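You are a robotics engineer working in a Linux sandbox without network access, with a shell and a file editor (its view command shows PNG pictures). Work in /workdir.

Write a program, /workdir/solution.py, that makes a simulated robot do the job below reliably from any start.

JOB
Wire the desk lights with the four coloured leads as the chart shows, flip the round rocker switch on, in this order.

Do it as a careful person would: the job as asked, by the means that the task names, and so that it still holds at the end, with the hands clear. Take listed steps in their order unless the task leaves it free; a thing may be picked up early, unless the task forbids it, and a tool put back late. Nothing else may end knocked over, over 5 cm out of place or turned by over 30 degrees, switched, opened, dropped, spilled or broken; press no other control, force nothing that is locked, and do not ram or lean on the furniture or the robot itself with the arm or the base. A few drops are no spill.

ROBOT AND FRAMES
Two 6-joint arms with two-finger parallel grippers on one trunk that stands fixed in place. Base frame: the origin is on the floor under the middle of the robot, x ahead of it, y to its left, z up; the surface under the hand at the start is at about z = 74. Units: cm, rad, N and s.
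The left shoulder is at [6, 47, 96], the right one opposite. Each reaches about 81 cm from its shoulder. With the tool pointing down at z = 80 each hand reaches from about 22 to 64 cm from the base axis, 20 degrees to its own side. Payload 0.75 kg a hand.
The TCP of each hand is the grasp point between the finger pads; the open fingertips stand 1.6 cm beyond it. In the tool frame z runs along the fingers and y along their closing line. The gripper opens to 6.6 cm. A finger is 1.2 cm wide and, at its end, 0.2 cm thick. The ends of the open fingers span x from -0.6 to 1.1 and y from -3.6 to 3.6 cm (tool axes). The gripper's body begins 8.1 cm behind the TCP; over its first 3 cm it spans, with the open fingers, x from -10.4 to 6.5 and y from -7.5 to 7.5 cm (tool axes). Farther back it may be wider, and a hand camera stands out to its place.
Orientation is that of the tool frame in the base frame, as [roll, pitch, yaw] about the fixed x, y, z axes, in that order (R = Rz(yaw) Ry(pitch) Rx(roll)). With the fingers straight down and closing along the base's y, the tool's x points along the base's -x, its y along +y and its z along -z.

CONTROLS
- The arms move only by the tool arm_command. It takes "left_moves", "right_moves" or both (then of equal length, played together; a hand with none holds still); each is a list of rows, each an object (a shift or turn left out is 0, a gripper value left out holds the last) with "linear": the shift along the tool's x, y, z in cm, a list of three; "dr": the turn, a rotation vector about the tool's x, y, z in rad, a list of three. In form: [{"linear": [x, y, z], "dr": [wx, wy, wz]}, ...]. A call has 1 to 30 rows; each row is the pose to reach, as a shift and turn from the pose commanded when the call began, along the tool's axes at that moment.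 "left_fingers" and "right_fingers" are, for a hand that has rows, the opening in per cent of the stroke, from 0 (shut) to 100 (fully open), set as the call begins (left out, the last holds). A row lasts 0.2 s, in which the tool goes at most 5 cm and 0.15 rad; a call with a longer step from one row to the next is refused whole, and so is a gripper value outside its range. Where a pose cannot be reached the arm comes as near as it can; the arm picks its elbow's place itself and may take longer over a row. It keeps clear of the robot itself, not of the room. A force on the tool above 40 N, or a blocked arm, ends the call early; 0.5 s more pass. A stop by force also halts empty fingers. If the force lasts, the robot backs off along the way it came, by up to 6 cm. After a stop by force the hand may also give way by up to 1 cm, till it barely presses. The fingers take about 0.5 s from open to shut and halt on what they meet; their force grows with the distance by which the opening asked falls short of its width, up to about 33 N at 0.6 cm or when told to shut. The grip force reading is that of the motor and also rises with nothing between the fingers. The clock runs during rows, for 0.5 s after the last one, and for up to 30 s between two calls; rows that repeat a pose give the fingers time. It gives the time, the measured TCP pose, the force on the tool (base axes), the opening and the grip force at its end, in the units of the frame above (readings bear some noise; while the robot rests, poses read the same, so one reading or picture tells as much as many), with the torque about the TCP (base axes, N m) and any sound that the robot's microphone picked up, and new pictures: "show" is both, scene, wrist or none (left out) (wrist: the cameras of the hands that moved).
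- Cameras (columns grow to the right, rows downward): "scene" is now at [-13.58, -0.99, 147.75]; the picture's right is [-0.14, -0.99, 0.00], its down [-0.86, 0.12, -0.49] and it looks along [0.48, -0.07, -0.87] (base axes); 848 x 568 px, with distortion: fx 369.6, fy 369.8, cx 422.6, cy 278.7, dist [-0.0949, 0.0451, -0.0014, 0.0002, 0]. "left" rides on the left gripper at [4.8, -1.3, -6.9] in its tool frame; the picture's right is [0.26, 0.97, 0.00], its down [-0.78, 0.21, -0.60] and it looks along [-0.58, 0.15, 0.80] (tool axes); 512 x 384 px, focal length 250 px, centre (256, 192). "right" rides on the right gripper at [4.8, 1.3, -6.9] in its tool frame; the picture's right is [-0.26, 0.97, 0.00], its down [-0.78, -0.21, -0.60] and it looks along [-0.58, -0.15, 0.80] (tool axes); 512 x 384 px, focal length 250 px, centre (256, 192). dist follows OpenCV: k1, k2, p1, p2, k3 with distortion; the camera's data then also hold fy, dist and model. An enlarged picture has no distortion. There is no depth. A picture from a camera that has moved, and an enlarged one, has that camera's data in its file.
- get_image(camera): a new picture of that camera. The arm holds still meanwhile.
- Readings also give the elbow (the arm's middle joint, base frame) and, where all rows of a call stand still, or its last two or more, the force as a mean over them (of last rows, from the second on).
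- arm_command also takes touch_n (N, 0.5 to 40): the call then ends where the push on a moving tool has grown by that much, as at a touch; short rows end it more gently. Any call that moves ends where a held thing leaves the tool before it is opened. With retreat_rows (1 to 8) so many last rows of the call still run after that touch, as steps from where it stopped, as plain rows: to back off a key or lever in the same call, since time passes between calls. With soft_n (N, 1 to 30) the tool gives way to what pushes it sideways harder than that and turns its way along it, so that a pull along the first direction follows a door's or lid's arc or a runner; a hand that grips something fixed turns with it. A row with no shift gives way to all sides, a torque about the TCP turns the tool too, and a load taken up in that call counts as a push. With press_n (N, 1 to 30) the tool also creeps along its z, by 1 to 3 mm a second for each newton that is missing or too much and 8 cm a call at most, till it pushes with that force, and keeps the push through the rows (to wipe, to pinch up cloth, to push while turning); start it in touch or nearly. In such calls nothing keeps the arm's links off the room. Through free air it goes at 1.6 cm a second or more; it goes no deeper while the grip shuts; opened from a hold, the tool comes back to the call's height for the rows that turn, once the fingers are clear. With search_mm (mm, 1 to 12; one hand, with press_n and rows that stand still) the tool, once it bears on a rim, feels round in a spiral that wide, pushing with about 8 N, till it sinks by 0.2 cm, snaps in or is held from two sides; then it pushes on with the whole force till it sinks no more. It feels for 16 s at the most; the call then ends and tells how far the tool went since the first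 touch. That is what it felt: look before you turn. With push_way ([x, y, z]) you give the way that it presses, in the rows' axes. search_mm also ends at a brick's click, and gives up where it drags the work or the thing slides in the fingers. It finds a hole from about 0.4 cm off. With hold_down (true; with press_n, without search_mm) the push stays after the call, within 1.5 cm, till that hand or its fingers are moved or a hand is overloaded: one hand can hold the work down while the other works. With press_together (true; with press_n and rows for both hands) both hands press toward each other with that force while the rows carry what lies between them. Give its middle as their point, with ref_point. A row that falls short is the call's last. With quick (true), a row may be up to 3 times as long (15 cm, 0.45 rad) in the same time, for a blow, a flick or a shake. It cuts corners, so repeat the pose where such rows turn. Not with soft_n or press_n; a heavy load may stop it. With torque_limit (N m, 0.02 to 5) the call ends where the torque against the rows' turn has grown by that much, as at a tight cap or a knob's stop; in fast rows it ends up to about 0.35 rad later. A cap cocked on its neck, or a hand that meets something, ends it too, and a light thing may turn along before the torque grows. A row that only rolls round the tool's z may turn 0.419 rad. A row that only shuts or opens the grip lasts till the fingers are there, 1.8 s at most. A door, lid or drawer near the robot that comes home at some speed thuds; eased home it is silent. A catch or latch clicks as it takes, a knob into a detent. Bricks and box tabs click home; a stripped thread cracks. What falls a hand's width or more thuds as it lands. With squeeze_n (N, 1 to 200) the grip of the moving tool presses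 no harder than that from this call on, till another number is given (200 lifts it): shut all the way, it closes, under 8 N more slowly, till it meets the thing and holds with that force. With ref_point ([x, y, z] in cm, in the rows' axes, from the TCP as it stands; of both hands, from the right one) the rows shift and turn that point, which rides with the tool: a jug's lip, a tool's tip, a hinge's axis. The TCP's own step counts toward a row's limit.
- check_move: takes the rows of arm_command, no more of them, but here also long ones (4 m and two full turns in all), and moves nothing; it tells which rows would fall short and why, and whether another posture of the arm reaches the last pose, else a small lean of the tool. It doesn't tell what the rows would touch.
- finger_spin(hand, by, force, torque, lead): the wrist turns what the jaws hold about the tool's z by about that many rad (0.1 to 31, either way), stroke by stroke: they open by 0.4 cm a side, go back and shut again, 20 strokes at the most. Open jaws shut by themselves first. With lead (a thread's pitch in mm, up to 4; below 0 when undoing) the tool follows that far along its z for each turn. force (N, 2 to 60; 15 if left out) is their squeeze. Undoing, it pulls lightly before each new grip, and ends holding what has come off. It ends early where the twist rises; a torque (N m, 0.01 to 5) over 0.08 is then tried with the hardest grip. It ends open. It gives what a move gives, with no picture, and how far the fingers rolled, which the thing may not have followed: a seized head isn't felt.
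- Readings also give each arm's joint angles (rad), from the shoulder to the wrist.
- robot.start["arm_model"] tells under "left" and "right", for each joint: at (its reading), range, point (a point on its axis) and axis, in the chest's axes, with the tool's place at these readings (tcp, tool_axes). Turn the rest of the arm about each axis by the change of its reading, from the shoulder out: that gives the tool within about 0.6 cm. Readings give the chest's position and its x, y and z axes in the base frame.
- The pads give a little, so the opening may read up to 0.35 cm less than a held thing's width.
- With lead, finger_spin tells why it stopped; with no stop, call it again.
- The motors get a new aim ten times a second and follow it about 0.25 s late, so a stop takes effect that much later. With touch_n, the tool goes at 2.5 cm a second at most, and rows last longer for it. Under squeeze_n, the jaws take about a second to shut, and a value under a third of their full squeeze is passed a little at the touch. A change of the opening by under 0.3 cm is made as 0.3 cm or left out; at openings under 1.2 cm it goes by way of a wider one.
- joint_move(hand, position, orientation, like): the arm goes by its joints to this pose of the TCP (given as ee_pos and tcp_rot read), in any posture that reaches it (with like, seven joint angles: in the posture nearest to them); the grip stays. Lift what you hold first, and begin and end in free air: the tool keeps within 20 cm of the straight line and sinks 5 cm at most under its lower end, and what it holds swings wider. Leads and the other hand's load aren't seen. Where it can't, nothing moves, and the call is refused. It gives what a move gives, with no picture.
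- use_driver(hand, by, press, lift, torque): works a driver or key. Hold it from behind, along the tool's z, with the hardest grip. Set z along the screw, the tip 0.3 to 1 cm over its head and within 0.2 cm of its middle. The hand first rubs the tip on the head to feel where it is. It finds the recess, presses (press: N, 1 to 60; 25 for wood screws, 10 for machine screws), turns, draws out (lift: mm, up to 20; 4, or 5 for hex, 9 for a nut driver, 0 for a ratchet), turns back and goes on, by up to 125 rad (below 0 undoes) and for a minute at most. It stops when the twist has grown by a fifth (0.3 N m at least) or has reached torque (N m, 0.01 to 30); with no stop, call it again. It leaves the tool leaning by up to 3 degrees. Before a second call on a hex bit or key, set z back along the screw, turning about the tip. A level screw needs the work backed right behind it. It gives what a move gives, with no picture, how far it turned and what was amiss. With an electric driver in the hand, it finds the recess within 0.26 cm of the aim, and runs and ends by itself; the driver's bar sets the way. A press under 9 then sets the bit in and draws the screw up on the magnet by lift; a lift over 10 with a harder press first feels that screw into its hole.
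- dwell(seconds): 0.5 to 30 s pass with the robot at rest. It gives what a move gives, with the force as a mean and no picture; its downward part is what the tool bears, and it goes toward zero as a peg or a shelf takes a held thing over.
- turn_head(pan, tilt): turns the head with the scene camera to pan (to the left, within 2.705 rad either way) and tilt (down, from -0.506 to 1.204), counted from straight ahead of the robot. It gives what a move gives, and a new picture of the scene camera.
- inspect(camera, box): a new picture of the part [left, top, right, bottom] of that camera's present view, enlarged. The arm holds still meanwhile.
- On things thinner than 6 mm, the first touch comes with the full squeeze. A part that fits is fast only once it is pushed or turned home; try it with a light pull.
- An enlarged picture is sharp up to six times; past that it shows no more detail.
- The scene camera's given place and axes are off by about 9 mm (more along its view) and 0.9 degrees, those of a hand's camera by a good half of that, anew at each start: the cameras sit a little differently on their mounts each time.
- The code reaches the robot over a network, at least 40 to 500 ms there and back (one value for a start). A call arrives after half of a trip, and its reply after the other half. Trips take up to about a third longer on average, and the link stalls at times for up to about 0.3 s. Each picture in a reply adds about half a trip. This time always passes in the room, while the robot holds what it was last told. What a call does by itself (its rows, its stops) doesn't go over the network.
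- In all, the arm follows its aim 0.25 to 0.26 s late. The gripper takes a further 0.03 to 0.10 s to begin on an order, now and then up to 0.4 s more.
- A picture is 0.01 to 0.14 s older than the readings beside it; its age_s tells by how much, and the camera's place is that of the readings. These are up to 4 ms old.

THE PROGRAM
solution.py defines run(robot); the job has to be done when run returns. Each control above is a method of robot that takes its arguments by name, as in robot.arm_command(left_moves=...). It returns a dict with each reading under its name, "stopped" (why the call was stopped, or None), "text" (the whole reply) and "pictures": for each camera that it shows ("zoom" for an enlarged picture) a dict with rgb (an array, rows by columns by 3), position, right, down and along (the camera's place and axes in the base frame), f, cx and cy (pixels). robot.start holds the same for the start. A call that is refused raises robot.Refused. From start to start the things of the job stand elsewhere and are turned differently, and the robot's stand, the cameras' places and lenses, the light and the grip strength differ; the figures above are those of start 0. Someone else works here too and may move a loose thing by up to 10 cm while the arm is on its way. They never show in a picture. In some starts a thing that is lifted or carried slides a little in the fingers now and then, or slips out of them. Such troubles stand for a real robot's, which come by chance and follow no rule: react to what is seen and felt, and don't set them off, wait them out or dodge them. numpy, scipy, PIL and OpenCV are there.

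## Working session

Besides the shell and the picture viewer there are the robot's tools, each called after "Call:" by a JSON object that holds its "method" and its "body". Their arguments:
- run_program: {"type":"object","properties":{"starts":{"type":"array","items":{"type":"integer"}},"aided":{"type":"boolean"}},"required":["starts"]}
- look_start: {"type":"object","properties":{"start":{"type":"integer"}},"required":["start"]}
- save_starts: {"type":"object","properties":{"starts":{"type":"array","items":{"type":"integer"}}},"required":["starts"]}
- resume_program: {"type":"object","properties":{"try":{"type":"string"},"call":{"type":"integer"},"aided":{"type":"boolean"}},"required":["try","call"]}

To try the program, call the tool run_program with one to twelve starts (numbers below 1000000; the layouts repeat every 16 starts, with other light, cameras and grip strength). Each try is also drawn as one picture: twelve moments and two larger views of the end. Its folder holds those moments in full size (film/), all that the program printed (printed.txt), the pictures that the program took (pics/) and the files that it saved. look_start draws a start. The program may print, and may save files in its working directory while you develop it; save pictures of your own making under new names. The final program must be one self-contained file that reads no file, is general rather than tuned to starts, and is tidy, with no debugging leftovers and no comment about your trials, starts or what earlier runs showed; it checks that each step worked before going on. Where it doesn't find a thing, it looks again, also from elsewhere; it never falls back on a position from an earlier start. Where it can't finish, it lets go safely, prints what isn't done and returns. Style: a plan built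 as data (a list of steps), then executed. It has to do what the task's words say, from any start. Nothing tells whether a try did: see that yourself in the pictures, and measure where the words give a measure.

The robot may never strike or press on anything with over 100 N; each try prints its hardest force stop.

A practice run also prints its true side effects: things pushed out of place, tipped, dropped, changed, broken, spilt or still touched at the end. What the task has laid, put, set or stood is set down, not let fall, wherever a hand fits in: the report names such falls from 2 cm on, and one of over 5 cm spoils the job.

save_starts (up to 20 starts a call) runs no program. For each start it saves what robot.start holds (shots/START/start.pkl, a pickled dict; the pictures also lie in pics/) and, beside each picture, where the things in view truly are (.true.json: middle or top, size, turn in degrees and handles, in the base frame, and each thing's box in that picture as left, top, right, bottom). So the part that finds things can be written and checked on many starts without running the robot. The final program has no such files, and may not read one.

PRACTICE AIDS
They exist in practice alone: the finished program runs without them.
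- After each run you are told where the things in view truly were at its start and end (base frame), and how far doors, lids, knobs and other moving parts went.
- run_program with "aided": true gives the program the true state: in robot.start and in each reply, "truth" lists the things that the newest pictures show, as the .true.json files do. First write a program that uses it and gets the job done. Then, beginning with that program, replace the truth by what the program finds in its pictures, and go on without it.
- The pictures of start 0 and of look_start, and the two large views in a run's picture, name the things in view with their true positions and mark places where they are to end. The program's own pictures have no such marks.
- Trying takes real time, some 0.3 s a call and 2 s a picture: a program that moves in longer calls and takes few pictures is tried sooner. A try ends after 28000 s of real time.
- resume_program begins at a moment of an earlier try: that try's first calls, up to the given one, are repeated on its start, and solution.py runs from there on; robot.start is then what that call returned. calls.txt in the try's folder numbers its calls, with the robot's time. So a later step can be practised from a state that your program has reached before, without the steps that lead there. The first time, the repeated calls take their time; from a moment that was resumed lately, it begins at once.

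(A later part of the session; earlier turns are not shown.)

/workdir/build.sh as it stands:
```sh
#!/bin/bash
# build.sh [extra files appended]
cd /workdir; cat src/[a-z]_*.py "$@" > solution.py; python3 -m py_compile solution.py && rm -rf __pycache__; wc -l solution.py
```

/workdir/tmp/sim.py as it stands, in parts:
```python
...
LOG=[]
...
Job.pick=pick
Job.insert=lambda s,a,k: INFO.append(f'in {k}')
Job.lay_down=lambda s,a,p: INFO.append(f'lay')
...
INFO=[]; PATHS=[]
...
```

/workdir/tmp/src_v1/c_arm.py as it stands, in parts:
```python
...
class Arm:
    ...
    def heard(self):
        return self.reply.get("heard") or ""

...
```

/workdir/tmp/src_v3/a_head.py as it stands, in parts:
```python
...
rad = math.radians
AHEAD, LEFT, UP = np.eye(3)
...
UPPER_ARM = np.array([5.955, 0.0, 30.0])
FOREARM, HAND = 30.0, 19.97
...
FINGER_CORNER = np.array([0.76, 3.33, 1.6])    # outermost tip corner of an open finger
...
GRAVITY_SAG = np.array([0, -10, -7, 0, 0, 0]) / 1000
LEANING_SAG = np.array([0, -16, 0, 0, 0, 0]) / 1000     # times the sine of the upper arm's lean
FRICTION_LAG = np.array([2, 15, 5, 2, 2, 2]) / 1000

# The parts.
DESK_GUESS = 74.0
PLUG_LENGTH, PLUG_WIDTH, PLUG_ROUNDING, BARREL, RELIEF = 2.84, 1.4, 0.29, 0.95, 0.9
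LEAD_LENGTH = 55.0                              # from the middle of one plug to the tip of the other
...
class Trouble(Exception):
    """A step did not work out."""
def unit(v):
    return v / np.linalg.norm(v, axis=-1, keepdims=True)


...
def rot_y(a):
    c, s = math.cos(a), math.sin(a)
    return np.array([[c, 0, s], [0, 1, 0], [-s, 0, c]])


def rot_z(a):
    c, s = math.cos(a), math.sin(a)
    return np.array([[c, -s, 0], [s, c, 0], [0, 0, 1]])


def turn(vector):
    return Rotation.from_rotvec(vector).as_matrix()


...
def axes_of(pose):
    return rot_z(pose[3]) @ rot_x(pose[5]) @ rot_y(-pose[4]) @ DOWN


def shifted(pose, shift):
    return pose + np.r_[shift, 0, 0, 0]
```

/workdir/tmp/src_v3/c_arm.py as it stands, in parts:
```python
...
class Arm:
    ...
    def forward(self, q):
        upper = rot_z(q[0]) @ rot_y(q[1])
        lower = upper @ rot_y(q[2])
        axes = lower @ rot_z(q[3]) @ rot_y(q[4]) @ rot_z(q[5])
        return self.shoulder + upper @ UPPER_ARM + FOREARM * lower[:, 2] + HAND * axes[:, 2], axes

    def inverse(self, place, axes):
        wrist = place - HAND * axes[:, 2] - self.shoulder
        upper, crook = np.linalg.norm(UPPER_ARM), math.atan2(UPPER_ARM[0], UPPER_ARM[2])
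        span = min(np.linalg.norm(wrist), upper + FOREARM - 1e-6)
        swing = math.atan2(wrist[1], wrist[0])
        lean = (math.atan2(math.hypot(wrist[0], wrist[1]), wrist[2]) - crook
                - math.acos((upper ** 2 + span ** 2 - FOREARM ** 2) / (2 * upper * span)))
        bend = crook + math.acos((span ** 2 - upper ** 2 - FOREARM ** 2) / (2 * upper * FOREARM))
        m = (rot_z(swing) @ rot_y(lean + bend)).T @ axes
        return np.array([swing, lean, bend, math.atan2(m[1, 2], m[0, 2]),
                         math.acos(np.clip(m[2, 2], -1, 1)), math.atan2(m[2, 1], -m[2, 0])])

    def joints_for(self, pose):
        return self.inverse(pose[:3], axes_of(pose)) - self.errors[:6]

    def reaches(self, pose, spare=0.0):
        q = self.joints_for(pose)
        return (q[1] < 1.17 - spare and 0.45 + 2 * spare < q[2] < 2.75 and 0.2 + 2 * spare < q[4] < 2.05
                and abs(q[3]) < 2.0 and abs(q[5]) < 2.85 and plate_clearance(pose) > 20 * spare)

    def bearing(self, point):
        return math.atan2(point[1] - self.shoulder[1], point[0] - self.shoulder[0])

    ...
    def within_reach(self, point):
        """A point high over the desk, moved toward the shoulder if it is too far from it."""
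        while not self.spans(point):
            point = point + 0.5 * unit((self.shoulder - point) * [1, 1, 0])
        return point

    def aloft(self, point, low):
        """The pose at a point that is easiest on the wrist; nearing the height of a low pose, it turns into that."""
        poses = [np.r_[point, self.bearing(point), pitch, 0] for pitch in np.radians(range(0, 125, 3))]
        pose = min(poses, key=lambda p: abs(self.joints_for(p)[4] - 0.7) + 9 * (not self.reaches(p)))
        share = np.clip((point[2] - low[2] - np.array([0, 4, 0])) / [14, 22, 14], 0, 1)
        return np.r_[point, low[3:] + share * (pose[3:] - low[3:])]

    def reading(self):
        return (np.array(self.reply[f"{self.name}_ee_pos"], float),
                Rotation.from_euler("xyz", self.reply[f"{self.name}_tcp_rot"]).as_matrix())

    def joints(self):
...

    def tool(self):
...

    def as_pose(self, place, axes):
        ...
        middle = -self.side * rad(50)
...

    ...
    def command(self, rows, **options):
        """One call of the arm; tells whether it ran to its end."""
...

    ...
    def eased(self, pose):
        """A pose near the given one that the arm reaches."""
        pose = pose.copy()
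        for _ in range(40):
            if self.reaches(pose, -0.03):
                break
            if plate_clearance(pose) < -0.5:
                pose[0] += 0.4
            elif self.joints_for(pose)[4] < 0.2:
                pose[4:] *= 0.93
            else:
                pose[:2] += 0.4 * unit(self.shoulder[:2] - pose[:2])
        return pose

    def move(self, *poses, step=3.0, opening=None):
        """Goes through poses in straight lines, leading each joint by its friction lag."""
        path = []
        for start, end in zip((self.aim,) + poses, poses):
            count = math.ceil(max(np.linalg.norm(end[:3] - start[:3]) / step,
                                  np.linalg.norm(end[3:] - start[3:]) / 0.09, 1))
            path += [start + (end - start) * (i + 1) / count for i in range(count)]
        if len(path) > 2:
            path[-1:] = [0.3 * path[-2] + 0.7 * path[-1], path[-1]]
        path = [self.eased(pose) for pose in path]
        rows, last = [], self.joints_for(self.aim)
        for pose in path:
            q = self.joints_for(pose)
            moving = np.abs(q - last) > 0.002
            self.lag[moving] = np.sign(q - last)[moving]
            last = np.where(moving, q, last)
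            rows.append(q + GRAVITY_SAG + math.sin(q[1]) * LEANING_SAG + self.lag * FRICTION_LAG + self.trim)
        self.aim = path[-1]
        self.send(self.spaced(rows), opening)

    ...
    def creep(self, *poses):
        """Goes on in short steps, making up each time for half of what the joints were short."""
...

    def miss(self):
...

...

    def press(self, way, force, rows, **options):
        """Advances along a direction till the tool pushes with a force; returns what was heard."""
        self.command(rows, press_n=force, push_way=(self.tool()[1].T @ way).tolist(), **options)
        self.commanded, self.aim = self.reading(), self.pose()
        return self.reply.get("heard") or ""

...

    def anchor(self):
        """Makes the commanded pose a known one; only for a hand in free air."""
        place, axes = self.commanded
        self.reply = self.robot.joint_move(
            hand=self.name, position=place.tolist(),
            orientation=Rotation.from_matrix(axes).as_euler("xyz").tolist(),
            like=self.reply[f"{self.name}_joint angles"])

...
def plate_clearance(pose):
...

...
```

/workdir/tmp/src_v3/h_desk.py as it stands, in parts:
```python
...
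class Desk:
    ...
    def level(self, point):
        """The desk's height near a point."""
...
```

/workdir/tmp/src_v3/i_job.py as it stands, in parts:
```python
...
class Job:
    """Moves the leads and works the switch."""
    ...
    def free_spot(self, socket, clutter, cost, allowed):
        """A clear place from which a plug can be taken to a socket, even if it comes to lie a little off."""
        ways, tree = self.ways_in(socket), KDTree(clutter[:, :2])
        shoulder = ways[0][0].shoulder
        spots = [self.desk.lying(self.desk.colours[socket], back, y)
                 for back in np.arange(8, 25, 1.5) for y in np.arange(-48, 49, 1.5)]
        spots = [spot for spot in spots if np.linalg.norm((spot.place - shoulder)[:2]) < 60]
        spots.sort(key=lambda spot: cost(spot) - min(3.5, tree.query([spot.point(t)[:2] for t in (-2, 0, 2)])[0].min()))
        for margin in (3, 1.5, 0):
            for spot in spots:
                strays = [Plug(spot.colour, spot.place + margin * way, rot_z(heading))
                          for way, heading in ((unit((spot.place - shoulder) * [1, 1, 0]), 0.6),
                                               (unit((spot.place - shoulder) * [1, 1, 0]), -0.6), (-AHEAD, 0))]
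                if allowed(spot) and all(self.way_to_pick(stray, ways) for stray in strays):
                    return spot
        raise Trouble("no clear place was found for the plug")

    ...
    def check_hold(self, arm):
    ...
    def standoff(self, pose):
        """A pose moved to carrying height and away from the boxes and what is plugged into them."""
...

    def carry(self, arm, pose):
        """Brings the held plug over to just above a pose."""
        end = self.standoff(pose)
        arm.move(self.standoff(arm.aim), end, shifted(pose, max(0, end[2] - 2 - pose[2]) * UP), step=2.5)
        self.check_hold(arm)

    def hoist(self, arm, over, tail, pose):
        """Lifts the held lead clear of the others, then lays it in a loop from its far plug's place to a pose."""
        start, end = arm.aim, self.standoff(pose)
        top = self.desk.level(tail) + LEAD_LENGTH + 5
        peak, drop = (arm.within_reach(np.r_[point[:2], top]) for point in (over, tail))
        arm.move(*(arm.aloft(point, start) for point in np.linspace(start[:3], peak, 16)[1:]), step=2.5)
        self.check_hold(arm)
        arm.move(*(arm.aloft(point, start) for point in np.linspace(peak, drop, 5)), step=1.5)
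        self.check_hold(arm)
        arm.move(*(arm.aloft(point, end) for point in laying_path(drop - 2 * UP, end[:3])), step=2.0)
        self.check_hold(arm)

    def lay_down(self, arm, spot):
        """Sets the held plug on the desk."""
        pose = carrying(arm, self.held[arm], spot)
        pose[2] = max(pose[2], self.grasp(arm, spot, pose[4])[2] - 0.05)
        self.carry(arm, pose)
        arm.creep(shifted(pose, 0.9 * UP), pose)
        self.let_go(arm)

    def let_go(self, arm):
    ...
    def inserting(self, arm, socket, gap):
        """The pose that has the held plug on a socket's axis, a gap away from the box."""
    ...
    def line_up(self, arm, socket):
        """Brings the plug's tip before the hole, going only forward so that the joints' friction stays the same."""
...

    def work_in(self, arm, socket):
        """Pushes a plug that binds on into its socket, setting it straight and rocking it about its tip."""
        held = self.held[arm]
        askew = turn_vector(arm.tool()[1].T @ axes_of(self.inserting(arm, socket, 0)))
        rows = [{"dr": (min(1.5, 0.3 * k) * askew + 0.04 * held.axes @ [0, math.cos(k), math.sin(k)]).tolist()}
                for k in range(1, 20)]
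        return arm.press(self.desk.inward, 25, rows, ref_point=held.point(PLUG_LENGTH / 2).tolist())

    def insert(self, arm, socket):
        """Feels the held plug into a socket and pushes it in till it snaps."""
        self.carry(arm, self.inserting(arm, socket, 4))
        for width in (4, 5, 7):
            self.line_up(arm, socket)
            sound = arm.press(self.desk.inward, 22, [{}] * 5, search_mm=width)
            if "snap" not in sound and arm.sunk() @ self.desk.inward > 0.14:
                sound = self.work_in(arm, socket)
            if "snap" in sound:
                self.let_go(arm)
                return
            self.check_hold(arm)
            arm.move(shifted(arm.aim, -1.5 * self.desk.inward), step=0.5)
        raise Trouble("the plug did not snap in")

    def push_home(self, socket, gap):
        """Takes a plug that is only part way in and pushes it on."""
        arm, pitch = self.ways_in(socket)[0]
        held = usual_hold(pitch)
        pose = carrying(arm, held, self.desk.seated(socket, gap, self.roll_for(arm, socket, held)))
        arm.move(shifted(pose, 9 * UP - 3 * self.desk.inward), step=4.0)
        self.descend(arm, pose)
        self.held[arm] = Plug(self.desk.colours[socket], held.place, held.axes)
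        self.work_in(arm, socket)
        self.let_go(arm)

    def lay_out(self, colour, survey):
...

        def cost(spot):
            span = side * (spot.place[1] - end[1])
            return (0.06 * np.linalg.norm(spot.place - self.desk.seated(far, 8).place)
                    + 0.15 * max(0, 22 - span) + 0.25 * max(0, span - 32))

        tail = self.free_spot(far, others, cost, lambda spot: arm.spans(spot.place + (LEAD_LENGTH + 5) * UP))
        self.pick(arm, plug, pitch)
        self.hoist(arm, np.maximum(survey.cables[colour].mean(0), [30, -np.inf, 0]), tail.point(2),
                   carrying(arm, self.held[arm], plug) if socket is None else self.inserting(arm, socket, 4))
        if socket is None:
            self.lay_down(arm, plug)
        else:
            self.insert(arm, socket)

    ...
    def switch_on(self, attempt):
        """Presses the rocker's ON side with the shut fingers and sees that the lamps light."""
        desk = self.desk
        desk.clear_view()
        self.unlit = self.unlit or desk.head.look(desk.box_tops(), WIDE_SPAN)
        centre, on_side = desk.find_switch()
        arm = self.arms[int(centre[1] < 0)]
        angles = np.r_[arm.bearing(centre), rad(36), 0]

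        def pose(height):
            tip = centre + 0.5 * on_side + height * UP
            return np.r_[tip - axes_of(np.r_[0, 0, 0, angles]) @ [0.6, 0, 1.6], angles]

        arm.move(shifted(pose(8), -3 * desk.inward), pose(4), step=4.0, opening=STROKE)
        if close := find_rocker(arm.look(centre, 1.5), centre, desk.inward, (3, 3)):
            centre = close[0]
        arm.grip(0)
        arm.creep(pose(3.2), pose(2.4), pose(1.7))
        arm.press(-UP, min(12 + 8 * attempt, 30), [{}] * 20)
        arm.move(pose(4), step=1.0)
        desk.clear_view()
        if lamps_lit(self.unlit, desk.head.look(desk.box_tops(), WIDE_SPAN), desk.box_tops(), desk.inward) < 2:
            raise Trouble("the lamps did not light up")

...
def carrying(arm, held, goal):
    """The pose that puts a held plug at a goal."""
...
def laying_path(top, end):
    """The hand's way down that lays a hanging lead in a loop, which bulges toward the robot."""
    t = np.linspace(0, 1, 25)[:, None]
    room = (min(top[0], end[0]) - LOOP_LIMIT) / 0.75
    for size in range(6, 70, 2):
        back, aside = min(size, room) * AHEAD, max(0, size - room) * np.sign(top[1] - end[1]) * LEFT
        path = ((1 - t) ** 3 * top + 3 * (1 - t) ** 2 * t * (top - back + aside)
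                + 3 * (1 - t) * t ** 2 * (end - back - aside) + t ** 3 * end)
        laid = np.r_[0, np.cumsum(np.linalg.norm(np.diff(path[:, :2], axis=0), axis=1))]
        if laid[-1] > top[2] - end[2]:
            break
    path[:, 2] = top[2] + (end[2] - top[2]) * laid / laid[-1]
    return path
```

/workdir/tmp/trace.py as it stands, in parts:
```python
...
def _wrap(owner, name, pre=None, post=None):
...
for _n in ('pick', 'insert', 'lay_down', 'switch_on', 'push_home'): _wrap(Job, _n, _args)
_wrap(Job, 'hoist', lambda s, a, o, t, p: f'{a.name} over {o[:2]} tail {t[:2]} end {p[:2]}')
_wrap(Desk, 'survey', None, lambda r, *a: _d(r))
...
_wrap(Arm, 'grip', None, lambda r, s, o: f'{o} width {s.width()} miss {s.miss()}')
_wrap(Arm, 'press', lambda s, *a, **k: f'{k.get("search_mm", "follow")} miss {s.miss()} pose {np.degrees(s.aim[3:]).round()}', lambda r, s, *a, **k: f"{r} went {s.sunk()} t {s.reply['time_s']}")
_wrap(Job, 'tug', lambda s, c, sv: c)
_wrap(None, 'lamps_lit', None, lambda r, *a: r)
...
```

```bash
cd /workdir && python3 - <<'EOF'
import re
def sub(f,a,b):
    s=open(f).read(); assert s.count(a)==1,(f,a,s.count(a)); open(f,'w').write(s.replace(a,b))
sub('src/a_head.py','FRICTION_LAG = np.array([2, 15, 5, 2, 2, 2]) / 1000\n','''FRICTION_LAG = np.array([2, 15, 5, 2, 2, 2]) / 1000
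STIFFNESS = np.array([75, 400, 260, 55, 150, 15])       # N m to the radian
MOST_YIELD = 0.1                                # a joint that trails by more counts as blocked
''')
f='src/c_arm.py'
sub(f,'span = min(np.linalg.norm(wrist), upper + FOREARM - 1e-6)','span = np.clip(np.linalg.norm(wrist), 1, upper + FOREARM - 1e-6)')
sub(f,'''    def reaches(self, pose, spare=0.0):
        q = self.joints_for(pose)
        return (q[1] < 1.17 - spare and 0.45 + 2 * spare < q[2] < 2.75 and 0.2 + 2 * spare < q[4] < 2.05
                and abs(q[3]) < 2.0 and abs(q[5]) < 2.85 and plate_clearance(pose) > 20 * spare)
''','''    def sticks_out(self, q):
        """Whether the elbow stands out beyond the robot's own outline."""
        back, out, _ = rot_z(q[0]) @ rot_y(q[1]) @ UPPER_ARM * [-1, self.side, 1]
        return back > 14 or out > 4

    def reaches(self, pose, spare=0.0):
        q = self.joints_for(pose)
        return (q[1] < 1.17 - spare and 0.45 + 2 * spare < q[2] < 2.75 and 0.2 + 2 * spare < q[4] < 2.05
                and abs(q[3]) < 2.0 and abs(q[5]) < 2.85 and plate_clearance(pose) > 20 * spare
                and not self.sticks_out(q))
''')
sub(f,'''            if plate_clearance(pose) < -0.5:
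                pose[0] += 0.4
            elif self.joints_for(pose)[4] < 0.2:
''','''            q = self.joints_for(pose)
            if plate_clearance(pose) < -0.5 or self.sticks_out(q):
                pose[0] += 0.4
            elif q[4] < 0.2:
''')
sub(f,'def move(self, *poses, step=3.0, opening=None):\n        """Goes through poses in straight lines, leading each joint by its friction lag."""',
 'def move(self, *poses, step=3.0, opening=None, lead=0.0):\n        """Goes through poses in straight lines, leading each joint by its friction lag and a lead if given."""')
sub(f,'rows.append(q + GRAVITY_SAG + math.sin(q[1]) * LEANING_SAG + self.lag * FRICTION_LAG + self.trim)',
 'sag = GRAVITY_SAG + math.sin(q[1]) * LEANING_SAG\n            rows.append(q + sag + self.lag * FRICTION_LAG + self.trim + lead)')
a=open(f).read(); i=a.index('    def press(self'); j=a.index('    def anchor(self')
a=a[:i]+'''    def heard(self, sound):
        return sound in (self.reply.get("heard") or "")

    def seek(self, way, width):
        """Advances gently along a direction and feels round for a hole; tells how deep the tool sank into it."""
        self.command([{}] * 5, press_n=9, push_way=(self.tool()[1].T @ way).tolist(), search_mm=width)
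        self.commanded, self.aim = self.reading(), self.pose()
        return self.reply.get(f"the {self.name} tool went since the first touch", np.zeros(3)) @ way

    def yielding(self, force, tip):
        """How far each joint gives when a point of the tool pushes with a force.

        Where the soft first joint can't do its share, the others make up for it by pushing a little aside."""
        def point(q):
            place, axes = self.forward(q)
            return (place + axes @ tip) / 100

        levers = np.array([point(self.joints() + d) - point(self.joints()) for d in 1e-4 * np.eye(6)]) / 1e-4
        aside, torque = np.cross(UP, unit(force)), levers[0] @ force
        if (excess := abs(torque) - MOST_YIELD * STIFFNESS[0]) > 0:
            force = force - math.copysign(excess, torque) / (levers[0] @ aside) * aside
        return levers @ force / STIFFNESS

    def push(self, poses, tip, way, forces, sound):
        """Pushes straight along a way, with one force after another, till a sound is heard; tells if it was."""
        done = False
        try:
            for force in forces:
                self.move(*poses, lead=self.yielding(force * way, tip))
                if done := self.heard(sound):
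                    break
            place, axes = self.tool()
            self.aim = shifted(self.aim, place + axes @ tip - self.aim[:3] - axes_of(self.aim) @ tip)
            self.move(self.aim, self.aim)
        except Trouble as trouble:
            print(f"The push ended early: {trouble}")
        return done or self.heard(sound)

'''+a[j:]
open(f,'w').write(a)

f='src/i_job.py'
a=open(f).read(); i=a.index('    def carry(self'); j=a.index('    def lay_down(self')
a=a[:i]+'''    def carry(self, arm, pose):
        """Brings the held plug over to just above a pose; a lead that hangs from it is laid in a loop on the way."""
        end = self.standoff(pose)
        if arm.aim[2] > end[2] + 12:
            way = [arm.aloft(point, end) for point in laying_path(arm.aim[:3] - 4 * UP, end[:3])]
        else:
            way = [self.standoff(arm.aim), end]
        arm.move(*way, shifted(pose, max(0, end[2] - 2 - pose[2]) * UP), step=2.2)
        self.check_hold(arm)

    def hoist(self, arm, over, tail):
        """Lifts the held lead clear of the others and brings its far plug to hang over a point."""
        start, top = arm.aim, self.desk.level(tail) + LEAD_LENGTH + 5
        peak, drop = (arm.within_reach(np.r_[point[:2], top]) for point in (over, tail))
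        arm.move(*(arm.aloft(point, start) for point in np.linspace(start[:3], peak, 16)[1:]), step=2.5)
        self.check_hold(arm)
        arm.move(*(arm.aloft(point, start) for point in np.linspace(peak, drop, 5)), step=1.5)
        self.check_hold(arm)

'''+a[j:]
i=a.index('    def work_in(self'); j=a.index('    def push_home(self')
a=a[:i]+'''    def work_in(self, arm, socket):
        """Pushes a plug that has entered its socket on, setting it straight and rocking it about its tip."""
        held, (place, axes) = self.held[arm], arm.tool()
        tip = held.point(PLUG_LENGTH / 2 + BARREL / 2)
        straight = axes_of(self.inserting(arm, socket, 0))
        rocked = [straight @ turn(0.025 * held.axes @ way) for way in (LEFT, UP, -LEFT, -UP, 0 * UP)]
        poses = [arm.as_pose(place + (axes - turned) @ tip, turned) for turned in rocked]
        return arm.push(poses, tip, self.desk.inward, (12, 17, 22, 27), "snap")

    def insert(self, arm, socket):
        """Feels the held plug into a socket and pushes it in till it snaps."""
        self.carry(arm, self.inserting(arm, socket, 4))
        for width in (4, 5, 7):
            self.line_up(arm, socket)
            depth = arm.seek(self.desk.inward, width)
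            if arm.heard("snap") or depth > 0.14 and self.work_in(arm, socket):
                self.let_go(arm)
                return
            self.check_hold(arm)
            arm.move(shifted(arm.aim, -1.5 * self.desk.inward), step=0.5)
        raise Trouble("the plug did not snap in")

'''+a[j:]
open(f,'w').write(a)
sub(f,'''tail.point(2),
                   carrying(arm, self.held[arm], plug) if socket is None else self.inserting(arm, socket, 4))''','tail.point(3))')
sub(f,'''        def pose(height):
            tip = centre + 0.5 * on_side + height * UP
            return np.r_[tip - axes_of(np.r_[0, 0, 0, angles]) @ [0.6, 0, 1.6], angles]
''','''        tip = FINGER_CORNER * [1, 0, 1]

        def pose(height):
            spot = centre + (0.55, 0.7, 0.4)[attempt % 3] * on_side + height * UP
            return np.r_[spot - axes_of(np.r_[0, 0, 0, angles]) @ tip, angles]
''')
sub(f,'''        angles = np.r_[arm.bearing(centre), rad(36), 0]

        tip =''','''        angles = np.r_[arm.bearing(centre), rad(36), 0]
        tip =''')
sub(f,'''        arm.creep(pose(3.2), pose(2.4), pose(1.7))
        arm.press(-UP, min(12 + 8 * attempt, 30), [{}] * 20)
''','''        arm.creep(pose(3.2), pose(2.4), pose(1.7), pose(1.1), pose(0.7))
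        arm.push([pose(0.6)] * 3, tip, -UP, (6, 12, 18, 24, 30), "click")
''')
sub(f,'''        if laid[-1] > top[2] - end[2]:''','''        if laid[-1] > 0.92 * (top[2] - end[2]):''')
s=open('tmp/trace.py').read()
s=s.replace("_wrap(Job, 'hoist', lambda s, a, o, t, p: f'{a.name} over {o[:2]} tail {t[:2]} end {p[:2]}')","_wrap(Job, 'hoist', lambda s, a, o, t: f'{a.name} over {o[:2]} tail {t[:2]}')")
i=s.index("_wrap(Arm, 'press'"); j=s.index("_wrap(Job, 'tug'")
s=s[:i]+'''_wrap(Arm, 'seek', lambda s, w, n: f'{n} miss {s.miss()} pose {np.degrees(s.aim[3:]).round()}', lambda r, s, *a: f"{s.reply.get('heard')} went {s.reply.get(f'the {s.name} tool went since the first touch')} pose {np.degrees(s.aim[3:]).round()} t {s.reply['time_s']}")
_wrap(Arm, 'yielding', lambda s, f, t: f"{np.linalg.norm(f):.0f} after {s.reply[f'{s.name}_force']} tip {s.tool()[0] + s.tool()[1] @ t} pose {np.degrees(s.pose()[3:]).round()}")
_wrap(Arm, 'push', None, lambda r, s, p, t, *a: f"{r} {s.reply[f'{s.name}_force']} tip {s.tool()[0] + s.tool()[1] @ t}")
'''+s[j:]
open('tmp/trace.py','w').write(s)
s=open('tmp/sim.py').read()
i=s.index("Job.insert="); j=s.index("INFO=[]")
s=s[:i]+'''def report(a,t):
    Q=np.concatenate([r for _,r in LOG]); P=np.array([a.forward(q)[0] for q in Q]); E=np.array([rot_z(q[0])@rot_y(q[1])@UPPER_ARM*[-1,a.side,1] for q in Q])
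    INFO.append(f'{t} rows {len(Q)} top {P[:,2].max():.0f} minx {P[:,0].min():.0f} dq {np.abs(np.diff(Q,axis=0)).max():.2f} q5 {Q[:,4].min():.2f} {Q[:,4].max():.2f} q3 {Q[:,2].min():.2f} el {E[:,:2].max(0).round()}')
Job.insert=lambda s,a,k: (s.carry(a,s.inserting(a,k,4)),report(a,f'in {k}'))
Job.lay_down=lambda s,a,p: (s.carry(a,carrying(a,s.held[a],p)),report(a,'lay'))
_h=Job.hoist
def hoist(s,a,o,t):
    LOG.clear(); _h(s,a,o,t); INFO.append(f'tail {t[:2]}')
Job.hoist=hoist
'''+s[j:]
open('tmp/sim.py','w').write(s)
EOF
python3 tmp/sim.py 0 1 2 3 6 13 14 15 | cut -c1-150; grep -h heard runs/011_start24/log.txt runs/011_start26/log.txt | sed 's/.*heard/heard/' | sort | uniq -c; tail -n 8 runs/011_start24/log.txt | cut -c1-200
```

```text
== 0 48 1.5
  red l [41.3 15.6] 17 p30 tail [ 35.5 -13.5] in 5 rows 108 top 135 minx 24 dq 0.16 q5 0.44 0.96 q3 0.46 el [1. 2.] 0.2s
  yellow l [41.9 32.4] -33 p15 tail [37.  -4.5] in 2 rows 114 top 135 minx 23 dq 0.12 q5 0.47 1.42 q3 0.70 el [9. 4.] 0.2s
  green r [ 40.2 -24.6] -18 p20 tail [37.  10.5] in 6 rows 115 top 135 minx 23 dq 0.14 q5 0.59 1.43 q3 0.49 el [5. 4.] 0.2s
  blue l [41.8 -1.4] -2 p10 tail [37.  10.5] in 0 rows 103 top 136 minx 23 dq 0.09 q5 0.47 1.38 q3 0.79 el [6. 4.] 0.2s
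== 1 53 -8.5
  red r [44.4  0.9] 23 p20 tail [ 46.5 -42. ] in 5 rows 115 top 135 minx 30 dq 0.09 q5 0.66 1.32 q3 1.08 el [14.  4.] 0.2s
  yellow l [43.2 23.2] -6 p20 tail [37.5 -7.5] in 2 rows 103 top 135 minx 25 dq 0.13 q5 0.50 1.07 q3 0.53 el [5. 4.] 0.2s
  green r [ 43.4 -36.7] 24 p15 tail [45.   4.5] in 6 rows 118 top 135 minx 29 dq 0.10 q5 0.47 1.19 q3 0.59 el [13.  4.] 0.3s
  blue r [ 44.  -12.3] 26 p20 tail [42.  10.5] lay rows 100 top 135 minx 25 dq 0.16 q5 0.44 0.89 q3 0.46 el [4. 4.] 0.2s
== 2 53 -3.5
  red r [40.4  1.7] -15 p20 tail [ 48.  -37.5] in 5 rows 126 top 136 minx 31 dq 0.10 q5 0.67 1.20 q3 0.71 el [10.  4.] 0.3s
  yellow l [44.4 30.8] -30 p15 tail [48. -6.] in 2 rows 113 top 135 minx 26 dq 0.15 q5 0.43 1.28 q3 0.50 el [9. 4.] 0.2s
  green r [ 39.8 -30.7] 14 p10 tail [34.5  7.5] in 6 rows 114 top 135 minx 26 dq 0.14 q5 0.58 1.49 q3 0.69 el [10.  4.] 0.2s
  blue r [44.3 -9.7] -5 p20 tail [34.5  7.5] lay rows 102 top 135 minx 26 dq 0.14 q5 0.66 0.84 q3 0.69 el [2. 2.] 0.2s
== 3 48 1.5
  red l [38.9 15.5] 30 p30 tail [ 35.5 -13.5] in 5 rows 110 top 135 minx 24 dq 0.17 q5 0.44 0.96 q3 0.46 el [1. 1.] 0.3s
  yellow l [37.1 24.9] -14 p15 tail [43.  0.] in 2 rows 110 top 135 minx 24 dq 0.12 q5 0.49 1.55 q3 0.73 el [6. 4.] 0.4s
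  green r [ 38.3 -19.8] 8 p20 tail [34.   7.5] in 6 rows 107 top 135 minx 24 dq 0.16 q5 0.49 1.38 q3 0.71 el [5. 4.] 0.4s
  blue l [41.3 -4.6] -11 p20 tail [41.5 46.5] in 1 rows 143 top 136 minx 25 dq 0.27 q5 0.44 1.68 q3 0.82 el [14.  4.] 0.3s
== 6 48 1.5
  red l [41.6 17.1] -26 p20 tail [35.5 -7.5] in 5 rows 105 top 135 minx 24 dq 0.12 q5 0.49 1.07 q3 0.64 el [4. 4.] 0.3s
  yellow l [39.8 33.6] -29 p10 tail [41.5  0. ] in 2 rows 114 top 134 minx 23 dq 0.09 q5 0.56 1.57 q3 0.80 el [9. 4.] 0.3s
  green r [ 41.4 -18.2] -18 p20 tail [43.  9.] in 6 rows 112 top 135 minx 24 dq 0.14 q5 0.43 1.07 q3 0.50 el [4. 4.] 0.2s
  blue l [42.  -5.5] -7 p25 tail [41.5 46.5] in 1 rows 147 top 136 minx 25 dq 0.27 q5 0.39 1.68 q3 0.74 el [14.  4.] 0.3s
== 13 53 1.5
  red r [44.3  2.4] 0 p30 tail [ 46.5 -31.5] in 5 rows 118 top 136 minx 30 dq 0.13 q5 0.62 1.10 q3 0.74 el [8. 4.] 0.3s
  yellow l [43.  26.6] 25 p20 tail [48. 12.] in 2 rows 99 top 134 minx 24 dq 0.14 q5 0.59 0.85 q3 0.98 el [5. 4.] 0.4s
  green r [ 41.8 -17.1] 24 p20 tail [33.  6.] in 6 rows 105 top 135 minx 26 dq 0.14 q5 0.49 1.17 q3 0.76 el [5. 4.] 0.3s
  blue l [41.8 -2. ] -33 p15 tail [48. 15.] in 0 rows 95 top 135 minx 28 dq 0.09 q5 0.44 1.16 q3 1.02 el [6. 4.] 0.2s
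== 14 53 -8.4
  red r [47.2  1.1] 7 p20 tail [ 46.5 -42. ] in 5 rows 123 top 136 minx 30 dq 0.09 q5 0.65 1.32 q3 0.79 el [14.  4.] 0.4s
  yellow l [42.  25.3] -25 p15 tail [46.5 -7.5] in 2 rows 113 top 135 minx 24 dq 0.11 q5 0.45 1.37 q3 0.45 el [6. 4.] 0.4s
  green r [ 42.3 -29.6] 25 p15 tail [42.  3.] in 6 rows 114 top 135 minx 28 dq 0.10 q5 0.49 1.17 q3 0.68 el [11.  4.] 0.4s
  blue r [ 43.5 -11.1] 18 p20 tail [42.  10.5] lay rows 101 top 135 minx 23 dq 0.13 q5 0.44 0.82 q3 0.46 el [4. 4.] 0.4s
== 15 53 1.6
  red l [48.1 18.1] -7 p35 tail [ 33. -15.] in 5 rows 109 top 135 minx 26 dq 0.27 q5 0.36 0.76 q3 0.48 el [2. 2.] 0.5s
  yellow l [44.8 31.4] 23 p20 tail [39.   4.5] in 2 rows 103 top 134 minx 24 dq 0.12 q5 0.57 0.90 q3 1.02 el [7. 4.] 0.5s
  green r [ 38.1 -26.6] -4 p20 tail [39.  6.] in 6 rows 113 top 135 minx 24 dq 0.19 q5 0.46 1.54 q3 0.59 el [6. 4.] 0.4s
  blue l [47.9  5.3] -19 p15 tail [46.5  7.5] in 0 rows 94 top 134 minx 30 dq 0.08 q5 0.44 0.98 q3 0.95 el [4. 4.] 0.5s
      2 heard: click, click
     16 heard: snap
[395]   survey ->  gaps {0: -0.11, 1: -0.08, 2: -0.05, 3: -0.06, 4: -0.05, 5: -0.04, 6: -0.13, 7: -0.04}
[395] switch_on 0
[400]   grip -> 0 width 0.0 miss [-0.03 -0.06  0.07]
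[403] press {'rows': 20} miss [-0.01  0.02 -0.19] pose [-45.04  36.     0.  ]
   [call 404] heard: click, click
[404]   press -> click, click went None at [51.49  0.85 81.06] t 722.3
[409]   lamps_lit -> 2
The lights are wired and switched on.
```

```bash
cd /workdir && python3 - <<'EOF'
def sub(f,a,b):
    s=open(f).read(); assert s.count(a)==1,(f,a,s.count(a)); open(f,'w').write(s.replace(a,b))
sub('src/i_job.py','for back in np.arange(8, 25, 1.5) for y in np.arange(-48, 49, 1.5)]','for back in np.arange(8, 25, 1.5) for y in np.arange(right - 7, left + 8, 1.5)]')
sub('src/i_job.py','        shoulder = ways[0][0].shoulder\n','        shoulder, (left, right) = ways[0][0].shoulder, self.desk.sockets[[0, -1], 1]\n')
EOF
python3 tmp/sim.py 3 14 | cut -c1-150; ./build.sh tmp/dev.py tmp/trace.py
```

```text
== 3 48 1.5
  red l [38.9 15.5] 30 p30 tail [ 35.5 -13.4] in 5 rows 111 top 135 minx 24 dq 0.17 q5 0.44 0.96 q3 0.48 el [1. 1.] 0.2s
  yellow l [37.1 24.9] -14 p15 tail [43.   0.1] in 2 rows 110 top 135 minx 24 dq 0.12 q5 0.49 1.55 q3 0.74 el [6. 4.] 0.2s
  green r [ 38.3 -19.8] 8 p20 tail [34.   7.6] in 6 rows 107 top 135 minx 24 dq 0.16 q5 0.49 1.38 q3 0.70 el [5. 4.] 0.2s
  blue l [41.3 -4.6] -11 p20 tail [41.5 43.6] in 1 rows 145 top 136 minx 25 dq 0.22 q5 0.45 1.73 q3 0.82 el [14.  4.] 0.3s
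== 14 53 -8.4
  red r [47.2  1.1] 7 p20 tail [ 46.5 -42.8] in 5 rows 123 top 136 minx 32 dq 0.09 q5 0.65 1.22 q3 0.79 el [14.  4.] 0.2s
  yellow l [42.  25.3] -25 p15 tail [45.  -8.3] in 2 rows 114 top 135 minx 23 dq 0.10 q5 0.43 1.37 q3 0.49 el [6. 4.] 0.3s
  green r [ 42.3 -29.6] 25 p15 tail [40.5  2.2] in 6 rows 114 top 135 minx 26 dq 0.12 q5 0.49 1.17 q3 0.71 el [11.  4.] 0.4s
  blue r [ 43.5 -11.1] 18 p20 tail [40.5 11.2] lay rows 100 top 135 minx 23 dq 0.15 q5 0.43 0.82 q3 0.49 el [4. 4.] 0.2s
1636 solution.py
```

Call:
{"method": "run_program", "body": {"starts": [0,7,12,14]}}

```text
start 0: the program ran to its end; ended at 582 s after 340 calls; force stops 0; side effects: none; picture: runs/016_start0/film.png
truly, at the start (base frame, cm): blue lead middle [29.4, -4.5, 74.3]; blue plug middle [41.8, -1.4, 74.7], turned -92.0 degrees; blue plug middle [41.8, -7.9, 74.7], turned -91.0 degrees; red lead middle [30.3, 8.9, 74.3]; red plug middle [41.3, 15.6, 74.7], turned -73.0 degrees; red plug middle [43.1, 9.4, 74.7], turned -73.0 degrees; green lead middle [27.5, -23.7, 74.3]; green plug middle [40.2, -24.6, 74.7], turned -108.0 degrees; green plug middle [38.2, -30.7, 74.7], turned -108.0 degrees; yellow lead middle [29.9, 36.5, 74.3]; yellow plug middle [41.9, 32.4, 74.7], turned -123.0 degrees; yellow plug middle [38.4, 27.0, 74.7], turned -123.0 degrees; round rocker switch middle [51.8, 1.5, 79.0], turned to -10.0 degrees (shut -10.0, open 10.0); wiring chart middle [65.2, -1.4, 87.3], turned -91.0 degrees
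truly, at the end (base frame, cm): blue lead middle [34.0, 31.2, 74.8]; blue plug middle [46.5, 37.0, 76.4], turned -90.0 degrees; blue plug middle [46.4, 23.8, 76.4], turned -90.0 degrees; red lead middle [35.2, -17.0, 74.9]; red plug middle [46.5, -1.7, 76.4], turned -90.0 degrees; red plug middle [46.4, -32.0, 76.5], turned -91.0 degrees; green lead middle [35.9, 1.7, 75.6]; green plug middle [46.5, -15.5, 76.4], turned -90.0 degrees; green plug middle [46.5, 14.2, 76.4], turned 90.0 degrees; yellow lead middle [33.9, 12.6, 74.9]; yellow plug middle [46.4, 19.0, 76.4], turned -90.0 degrees; yellow plug middle [46.5, 4.7, 76.4], turned -90.0 degrees; round rocker switch middle [51.8, 1.4, 79.0], turned to 10.0 degrees (shut -10.0, open 10.0); hinge tub middle [59.5, 60.0, 77.4], turned -90.0 degrees; try square middle [67.6, 43.6, 74.7], turned -85.0 degrees
truly, parts that move: round rocker switch turns from -10 (shut) to 10 (open) degrees: -10 at the start, -10 to 10 on the way, 10 at the end
The lights are wired and switched on.
real 976

start 7: the program ran to its end; ended at 768 s after 391 calls; force stops 1, the hardest at 40 N; side effects: none; picture: runs/016_start7/film.png
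truly, at the start (base frame, cm): blue lead middle [28.7, -6.6, 74.3]; blue plug middle [41.1, -3.3, 74.7], turned -88.0 degrees; blue plug middle [41.3, -9.6, 74.7], turned -94.0 degrees; red lead middle [31.6, -2.0, 74.4]; red plug middle [39.7, 7.2, 74.7], turned -58.0 degrees; red plug middle [44.6, 1.9, 74.7], turned -60.0 degrees; green lead middle [30.7, -18.1, 74.3]; green plug middle [43.5, -18.4, 74.7], turned -104.0 degrees; green plug middle [41.8, -24.6, 74.7], turned -105.0 degrees; yellow lead middle [36.5, 16.2, 74.3]; yellow plug middle [49.0, 19.1, 74.7], turned -91.0 degrees; yellow plug middle [48.8, 12.7, 74.7], turned -91.0 degrees; round rocker switch middle [56.8, -3.4, 79.0], turned to -10.0 degrees (shut -10.0, open 10.0); wiring chart middle [69.7, 2.3, 87.3], turned -90.0 degrees
truly, at the end (base frame, cm): blue lead middle [39.0, 25.1, 75.1]; blue plug middle [51.5, 32.0, 76.4], turned -90.0 degrees; blue plug middle [51.5, 18.8, 76.4], turned -89.0 degrees; red lead middle [40.2, -22.1, 74.8]; red plug middle [51.4, -6.8, 76.4], turned -88.0 degrees; red plug middle [51.5, -37.0, 76.4], turned -91.0 degrees; green lead middle [40.1, -6.0, 75.1]; green plug middle [51.5, 9.2, 76.4], turned -90.0 degrees; green plug middle [51.4, -20.5, 76.4], turned -90.0 degrees; yellow lead middle [39.3, 4.7, 76.6]; yellow plug middle [51.5, -0.3, 76.4], turned 90.0 degrees; yellow plug middle [51.5, 14.0, 76.4], turned -89.0 degrees; round rocker switch middle [56.8, -3.6, 79.0], turned to 10.0 degrees (shut -10.0, open 10.0); baluster middle [17.5, 78.7, 79.2], turned -90.0 degrees; hinge tub middle [64.5, 55.0, 77.4], turned -90.0 degrees
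truly, parts that move: round rocker switch turns from -10 (shut) to 10 (open) degrees: -10 at the start, -10 to 10 on the way, 10 at the end
Trying to wire the blue lead: stopped in row 5 (left hand): the arm was blocked (hand on something outside); the commanded pose is now the measured on
Trying to wire the blue lead: the plug did not snap in
The lights are wired and switched on.
real 1237

start 12: the program ran to its end; ended at 722 s after 434 calls; force stops 2, the hardest at 48 N; side effects: none; picture: runs/016_start12/film.png
truly, at the start (base frame, cm): blue lead middle [31.3, -19.4, 74.3]; blue plug middle [39.3, -9.4, 74.7], turned -52.0 degrees; blue plug middle [43.1, -14.5, 74.7], turned -53.0 degrees; red lead middle [26.6, 20.4, 74.4]; red plug middle [38.0, 15.8, 74.7], turned -126.0 degrees; red plug middle [35.9, 11.5, 74.7], turned -123.0 degrees; green lead middle [31.3, -16.0, 74.4]; green plug middle [43.3, -20.0, 74.8], turned -121.0 degrees; green plug middle [40.2, -25.5, 74.7], turned -130.0 degrees; yellow lead middle [26.7, 19.6, 74.4]; yellow plug middle [35.5, 28.7, 74.7], turned -58.0 degrees; yellow plug middle [38.9, 23.3, 74.7], turned -55.0 degrees; round rocker switch middle [51.8, 1.6, 79.0], turned to -10.0 degrees (shut -10.0, open 10.0); wiring chart middle [65.1, 6.5, 87.3], turned -90.0 degrees
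truly, at the end (base frame, cm): blue lead middle [34.3, 32.1, 76.9]; blue plug middle [46.5, 23.8, 76.4], turned -90.0 degrees; blue plug middle [46.5, 37.0, 76.4], turned 90.0 degrees; red lead middle [38.8, -18.1, 77.3]; red plug middle [46.4, -31.9, 76.5], turned -92.0 degrees; red plug middle [46.5, -1.6, 76.4], turned -92.0 degrees; green lead middle [35.7, 1.5, 75.7]; green plug middle [46.5, -15.5, 76.4], turned -91.0 degrees; green plug middle [46.5, 14.2, 76.4], turned 90.0 degrees; yellow lead middle [34.0, 11.2, 75.1]; yellow plug middle [46.5, 4.7, 76.3], turned 90.0 degrees; yellow plug middle [46.5, 19.0, 76.4], turned 91.0 degrees; round rocker switch middle [51.8, 1.4, 79.0], turned to 10.0 degrees (shut -10.0, open 10.0); hinge tub middle [59.5, 60.0, 77.4], turned -90.0 degrees; try square middle [67.6, 43.6, 74.7], turned -85.0 degrees
truly, parts that move: round rocker switch turns from -10 (shut) to 10 (open) degrees: -10 at the start, -10 to 10 on the way, 10 at the end
Trying to wire the green lead: stopped in row 19 (right hand): the force on the tool passed its limit at 40 N (the readings are from after the stop); 
Trying to wire the green lead: the plug did not snap in
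The lights are wired and switched on.
real 1274

start 14: the program ran to its end; ended at 649 s after 372 calls; force stops 0; side effects: none; picture: runs/016_start14/film.png
truly, at the start (base frame, cm): blue lead middle [33.8, -16.0, 74.3]; blue plug middle [43.5, -11.1, 74.7], turned -72.0 degrees; blue plug middle [46.6, -11.4, 74.7], turned -67.0 degrees; red lead middle [34.4, 1.8, 74.3]; red plug middle [46.0, 7.2, 74.7], turned -79.0 degrees; red plug middle [47.2, 1.1, 74.7], turned -83.0 degrees; green lead middle [32.4, -37.7, 74.3]; green plug middle [42.3, -29.6, 74.7], turned -65.0 degrees; green plug middle [45.0, -35.5, 74.7], turned -65.0 degrees; yellow lead middle [29.5, 27.7, 74.3]; yellow plug middle [42.0, 25.3, 74.7], turned -115.0 degrees; yellow plug middle [39.3, 19.6, 74.7], turned -115.0 degrees; round rocker switch middle [56.8, -8.4, 79.0], turned to -10.0 degrees (shut -10.0, open 10.0); wiring chart middle [70.1, -3.5, 87.3], turned -90.0 degrees
truly, at the end (base frame, cm): blue lead middle [38.9, 20.6, 74.8]; blue plug middle [51.5, 27.0, 76.4], turned -90.0 degrees; blue plug middle [51.5, 13.8, 76.3], turned -90.0 degrees; red lead middle [40.8, -29.1, 75.5]; red plug middle [51.4, -42.0, 76.4], turned 89.0 degrees; red plug middle [51.5, -11.7, 76.4], turned -89.0 degrees; green lead middle [41.1, -8.0, 76.9]; green plug middle [51.5, -25.5, 76.4], turned -90.0 degrees; green plug middle [51.4, 4.2, 76.4], turned 90.0 degrees; yellow lead middle [39.9, -1.4, 75.5]; yellow plug middle [51.5, -5.3, 76.4], turned 90.0 degrees; yellow plug middle [51.5, 9.0, 76.4], turned -90.0 degrees; round rocker switch middle [56.8, -8.6, 79.0], turned to 10.0 degrees (shut -10.0, open 10.0); baluster middle [17.5, 73.7, 79.2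], turned -90.0 degrees; hinge tub middle [64.5, 50.0, 77.4], turned -90.0 degrees; baluster middle [17.5, 77.7, 79.2], turned -90.0 degrees
truly, parts that move: round rocker switch turns from -10 (shut) to 10 (open) degrees: -10 at the start, -10 to 10 on the way, 10 at the end
Trying to wire the green lead: the fingers did not close on the green plug alone
The lights are wired and switched on.
real 1105
```

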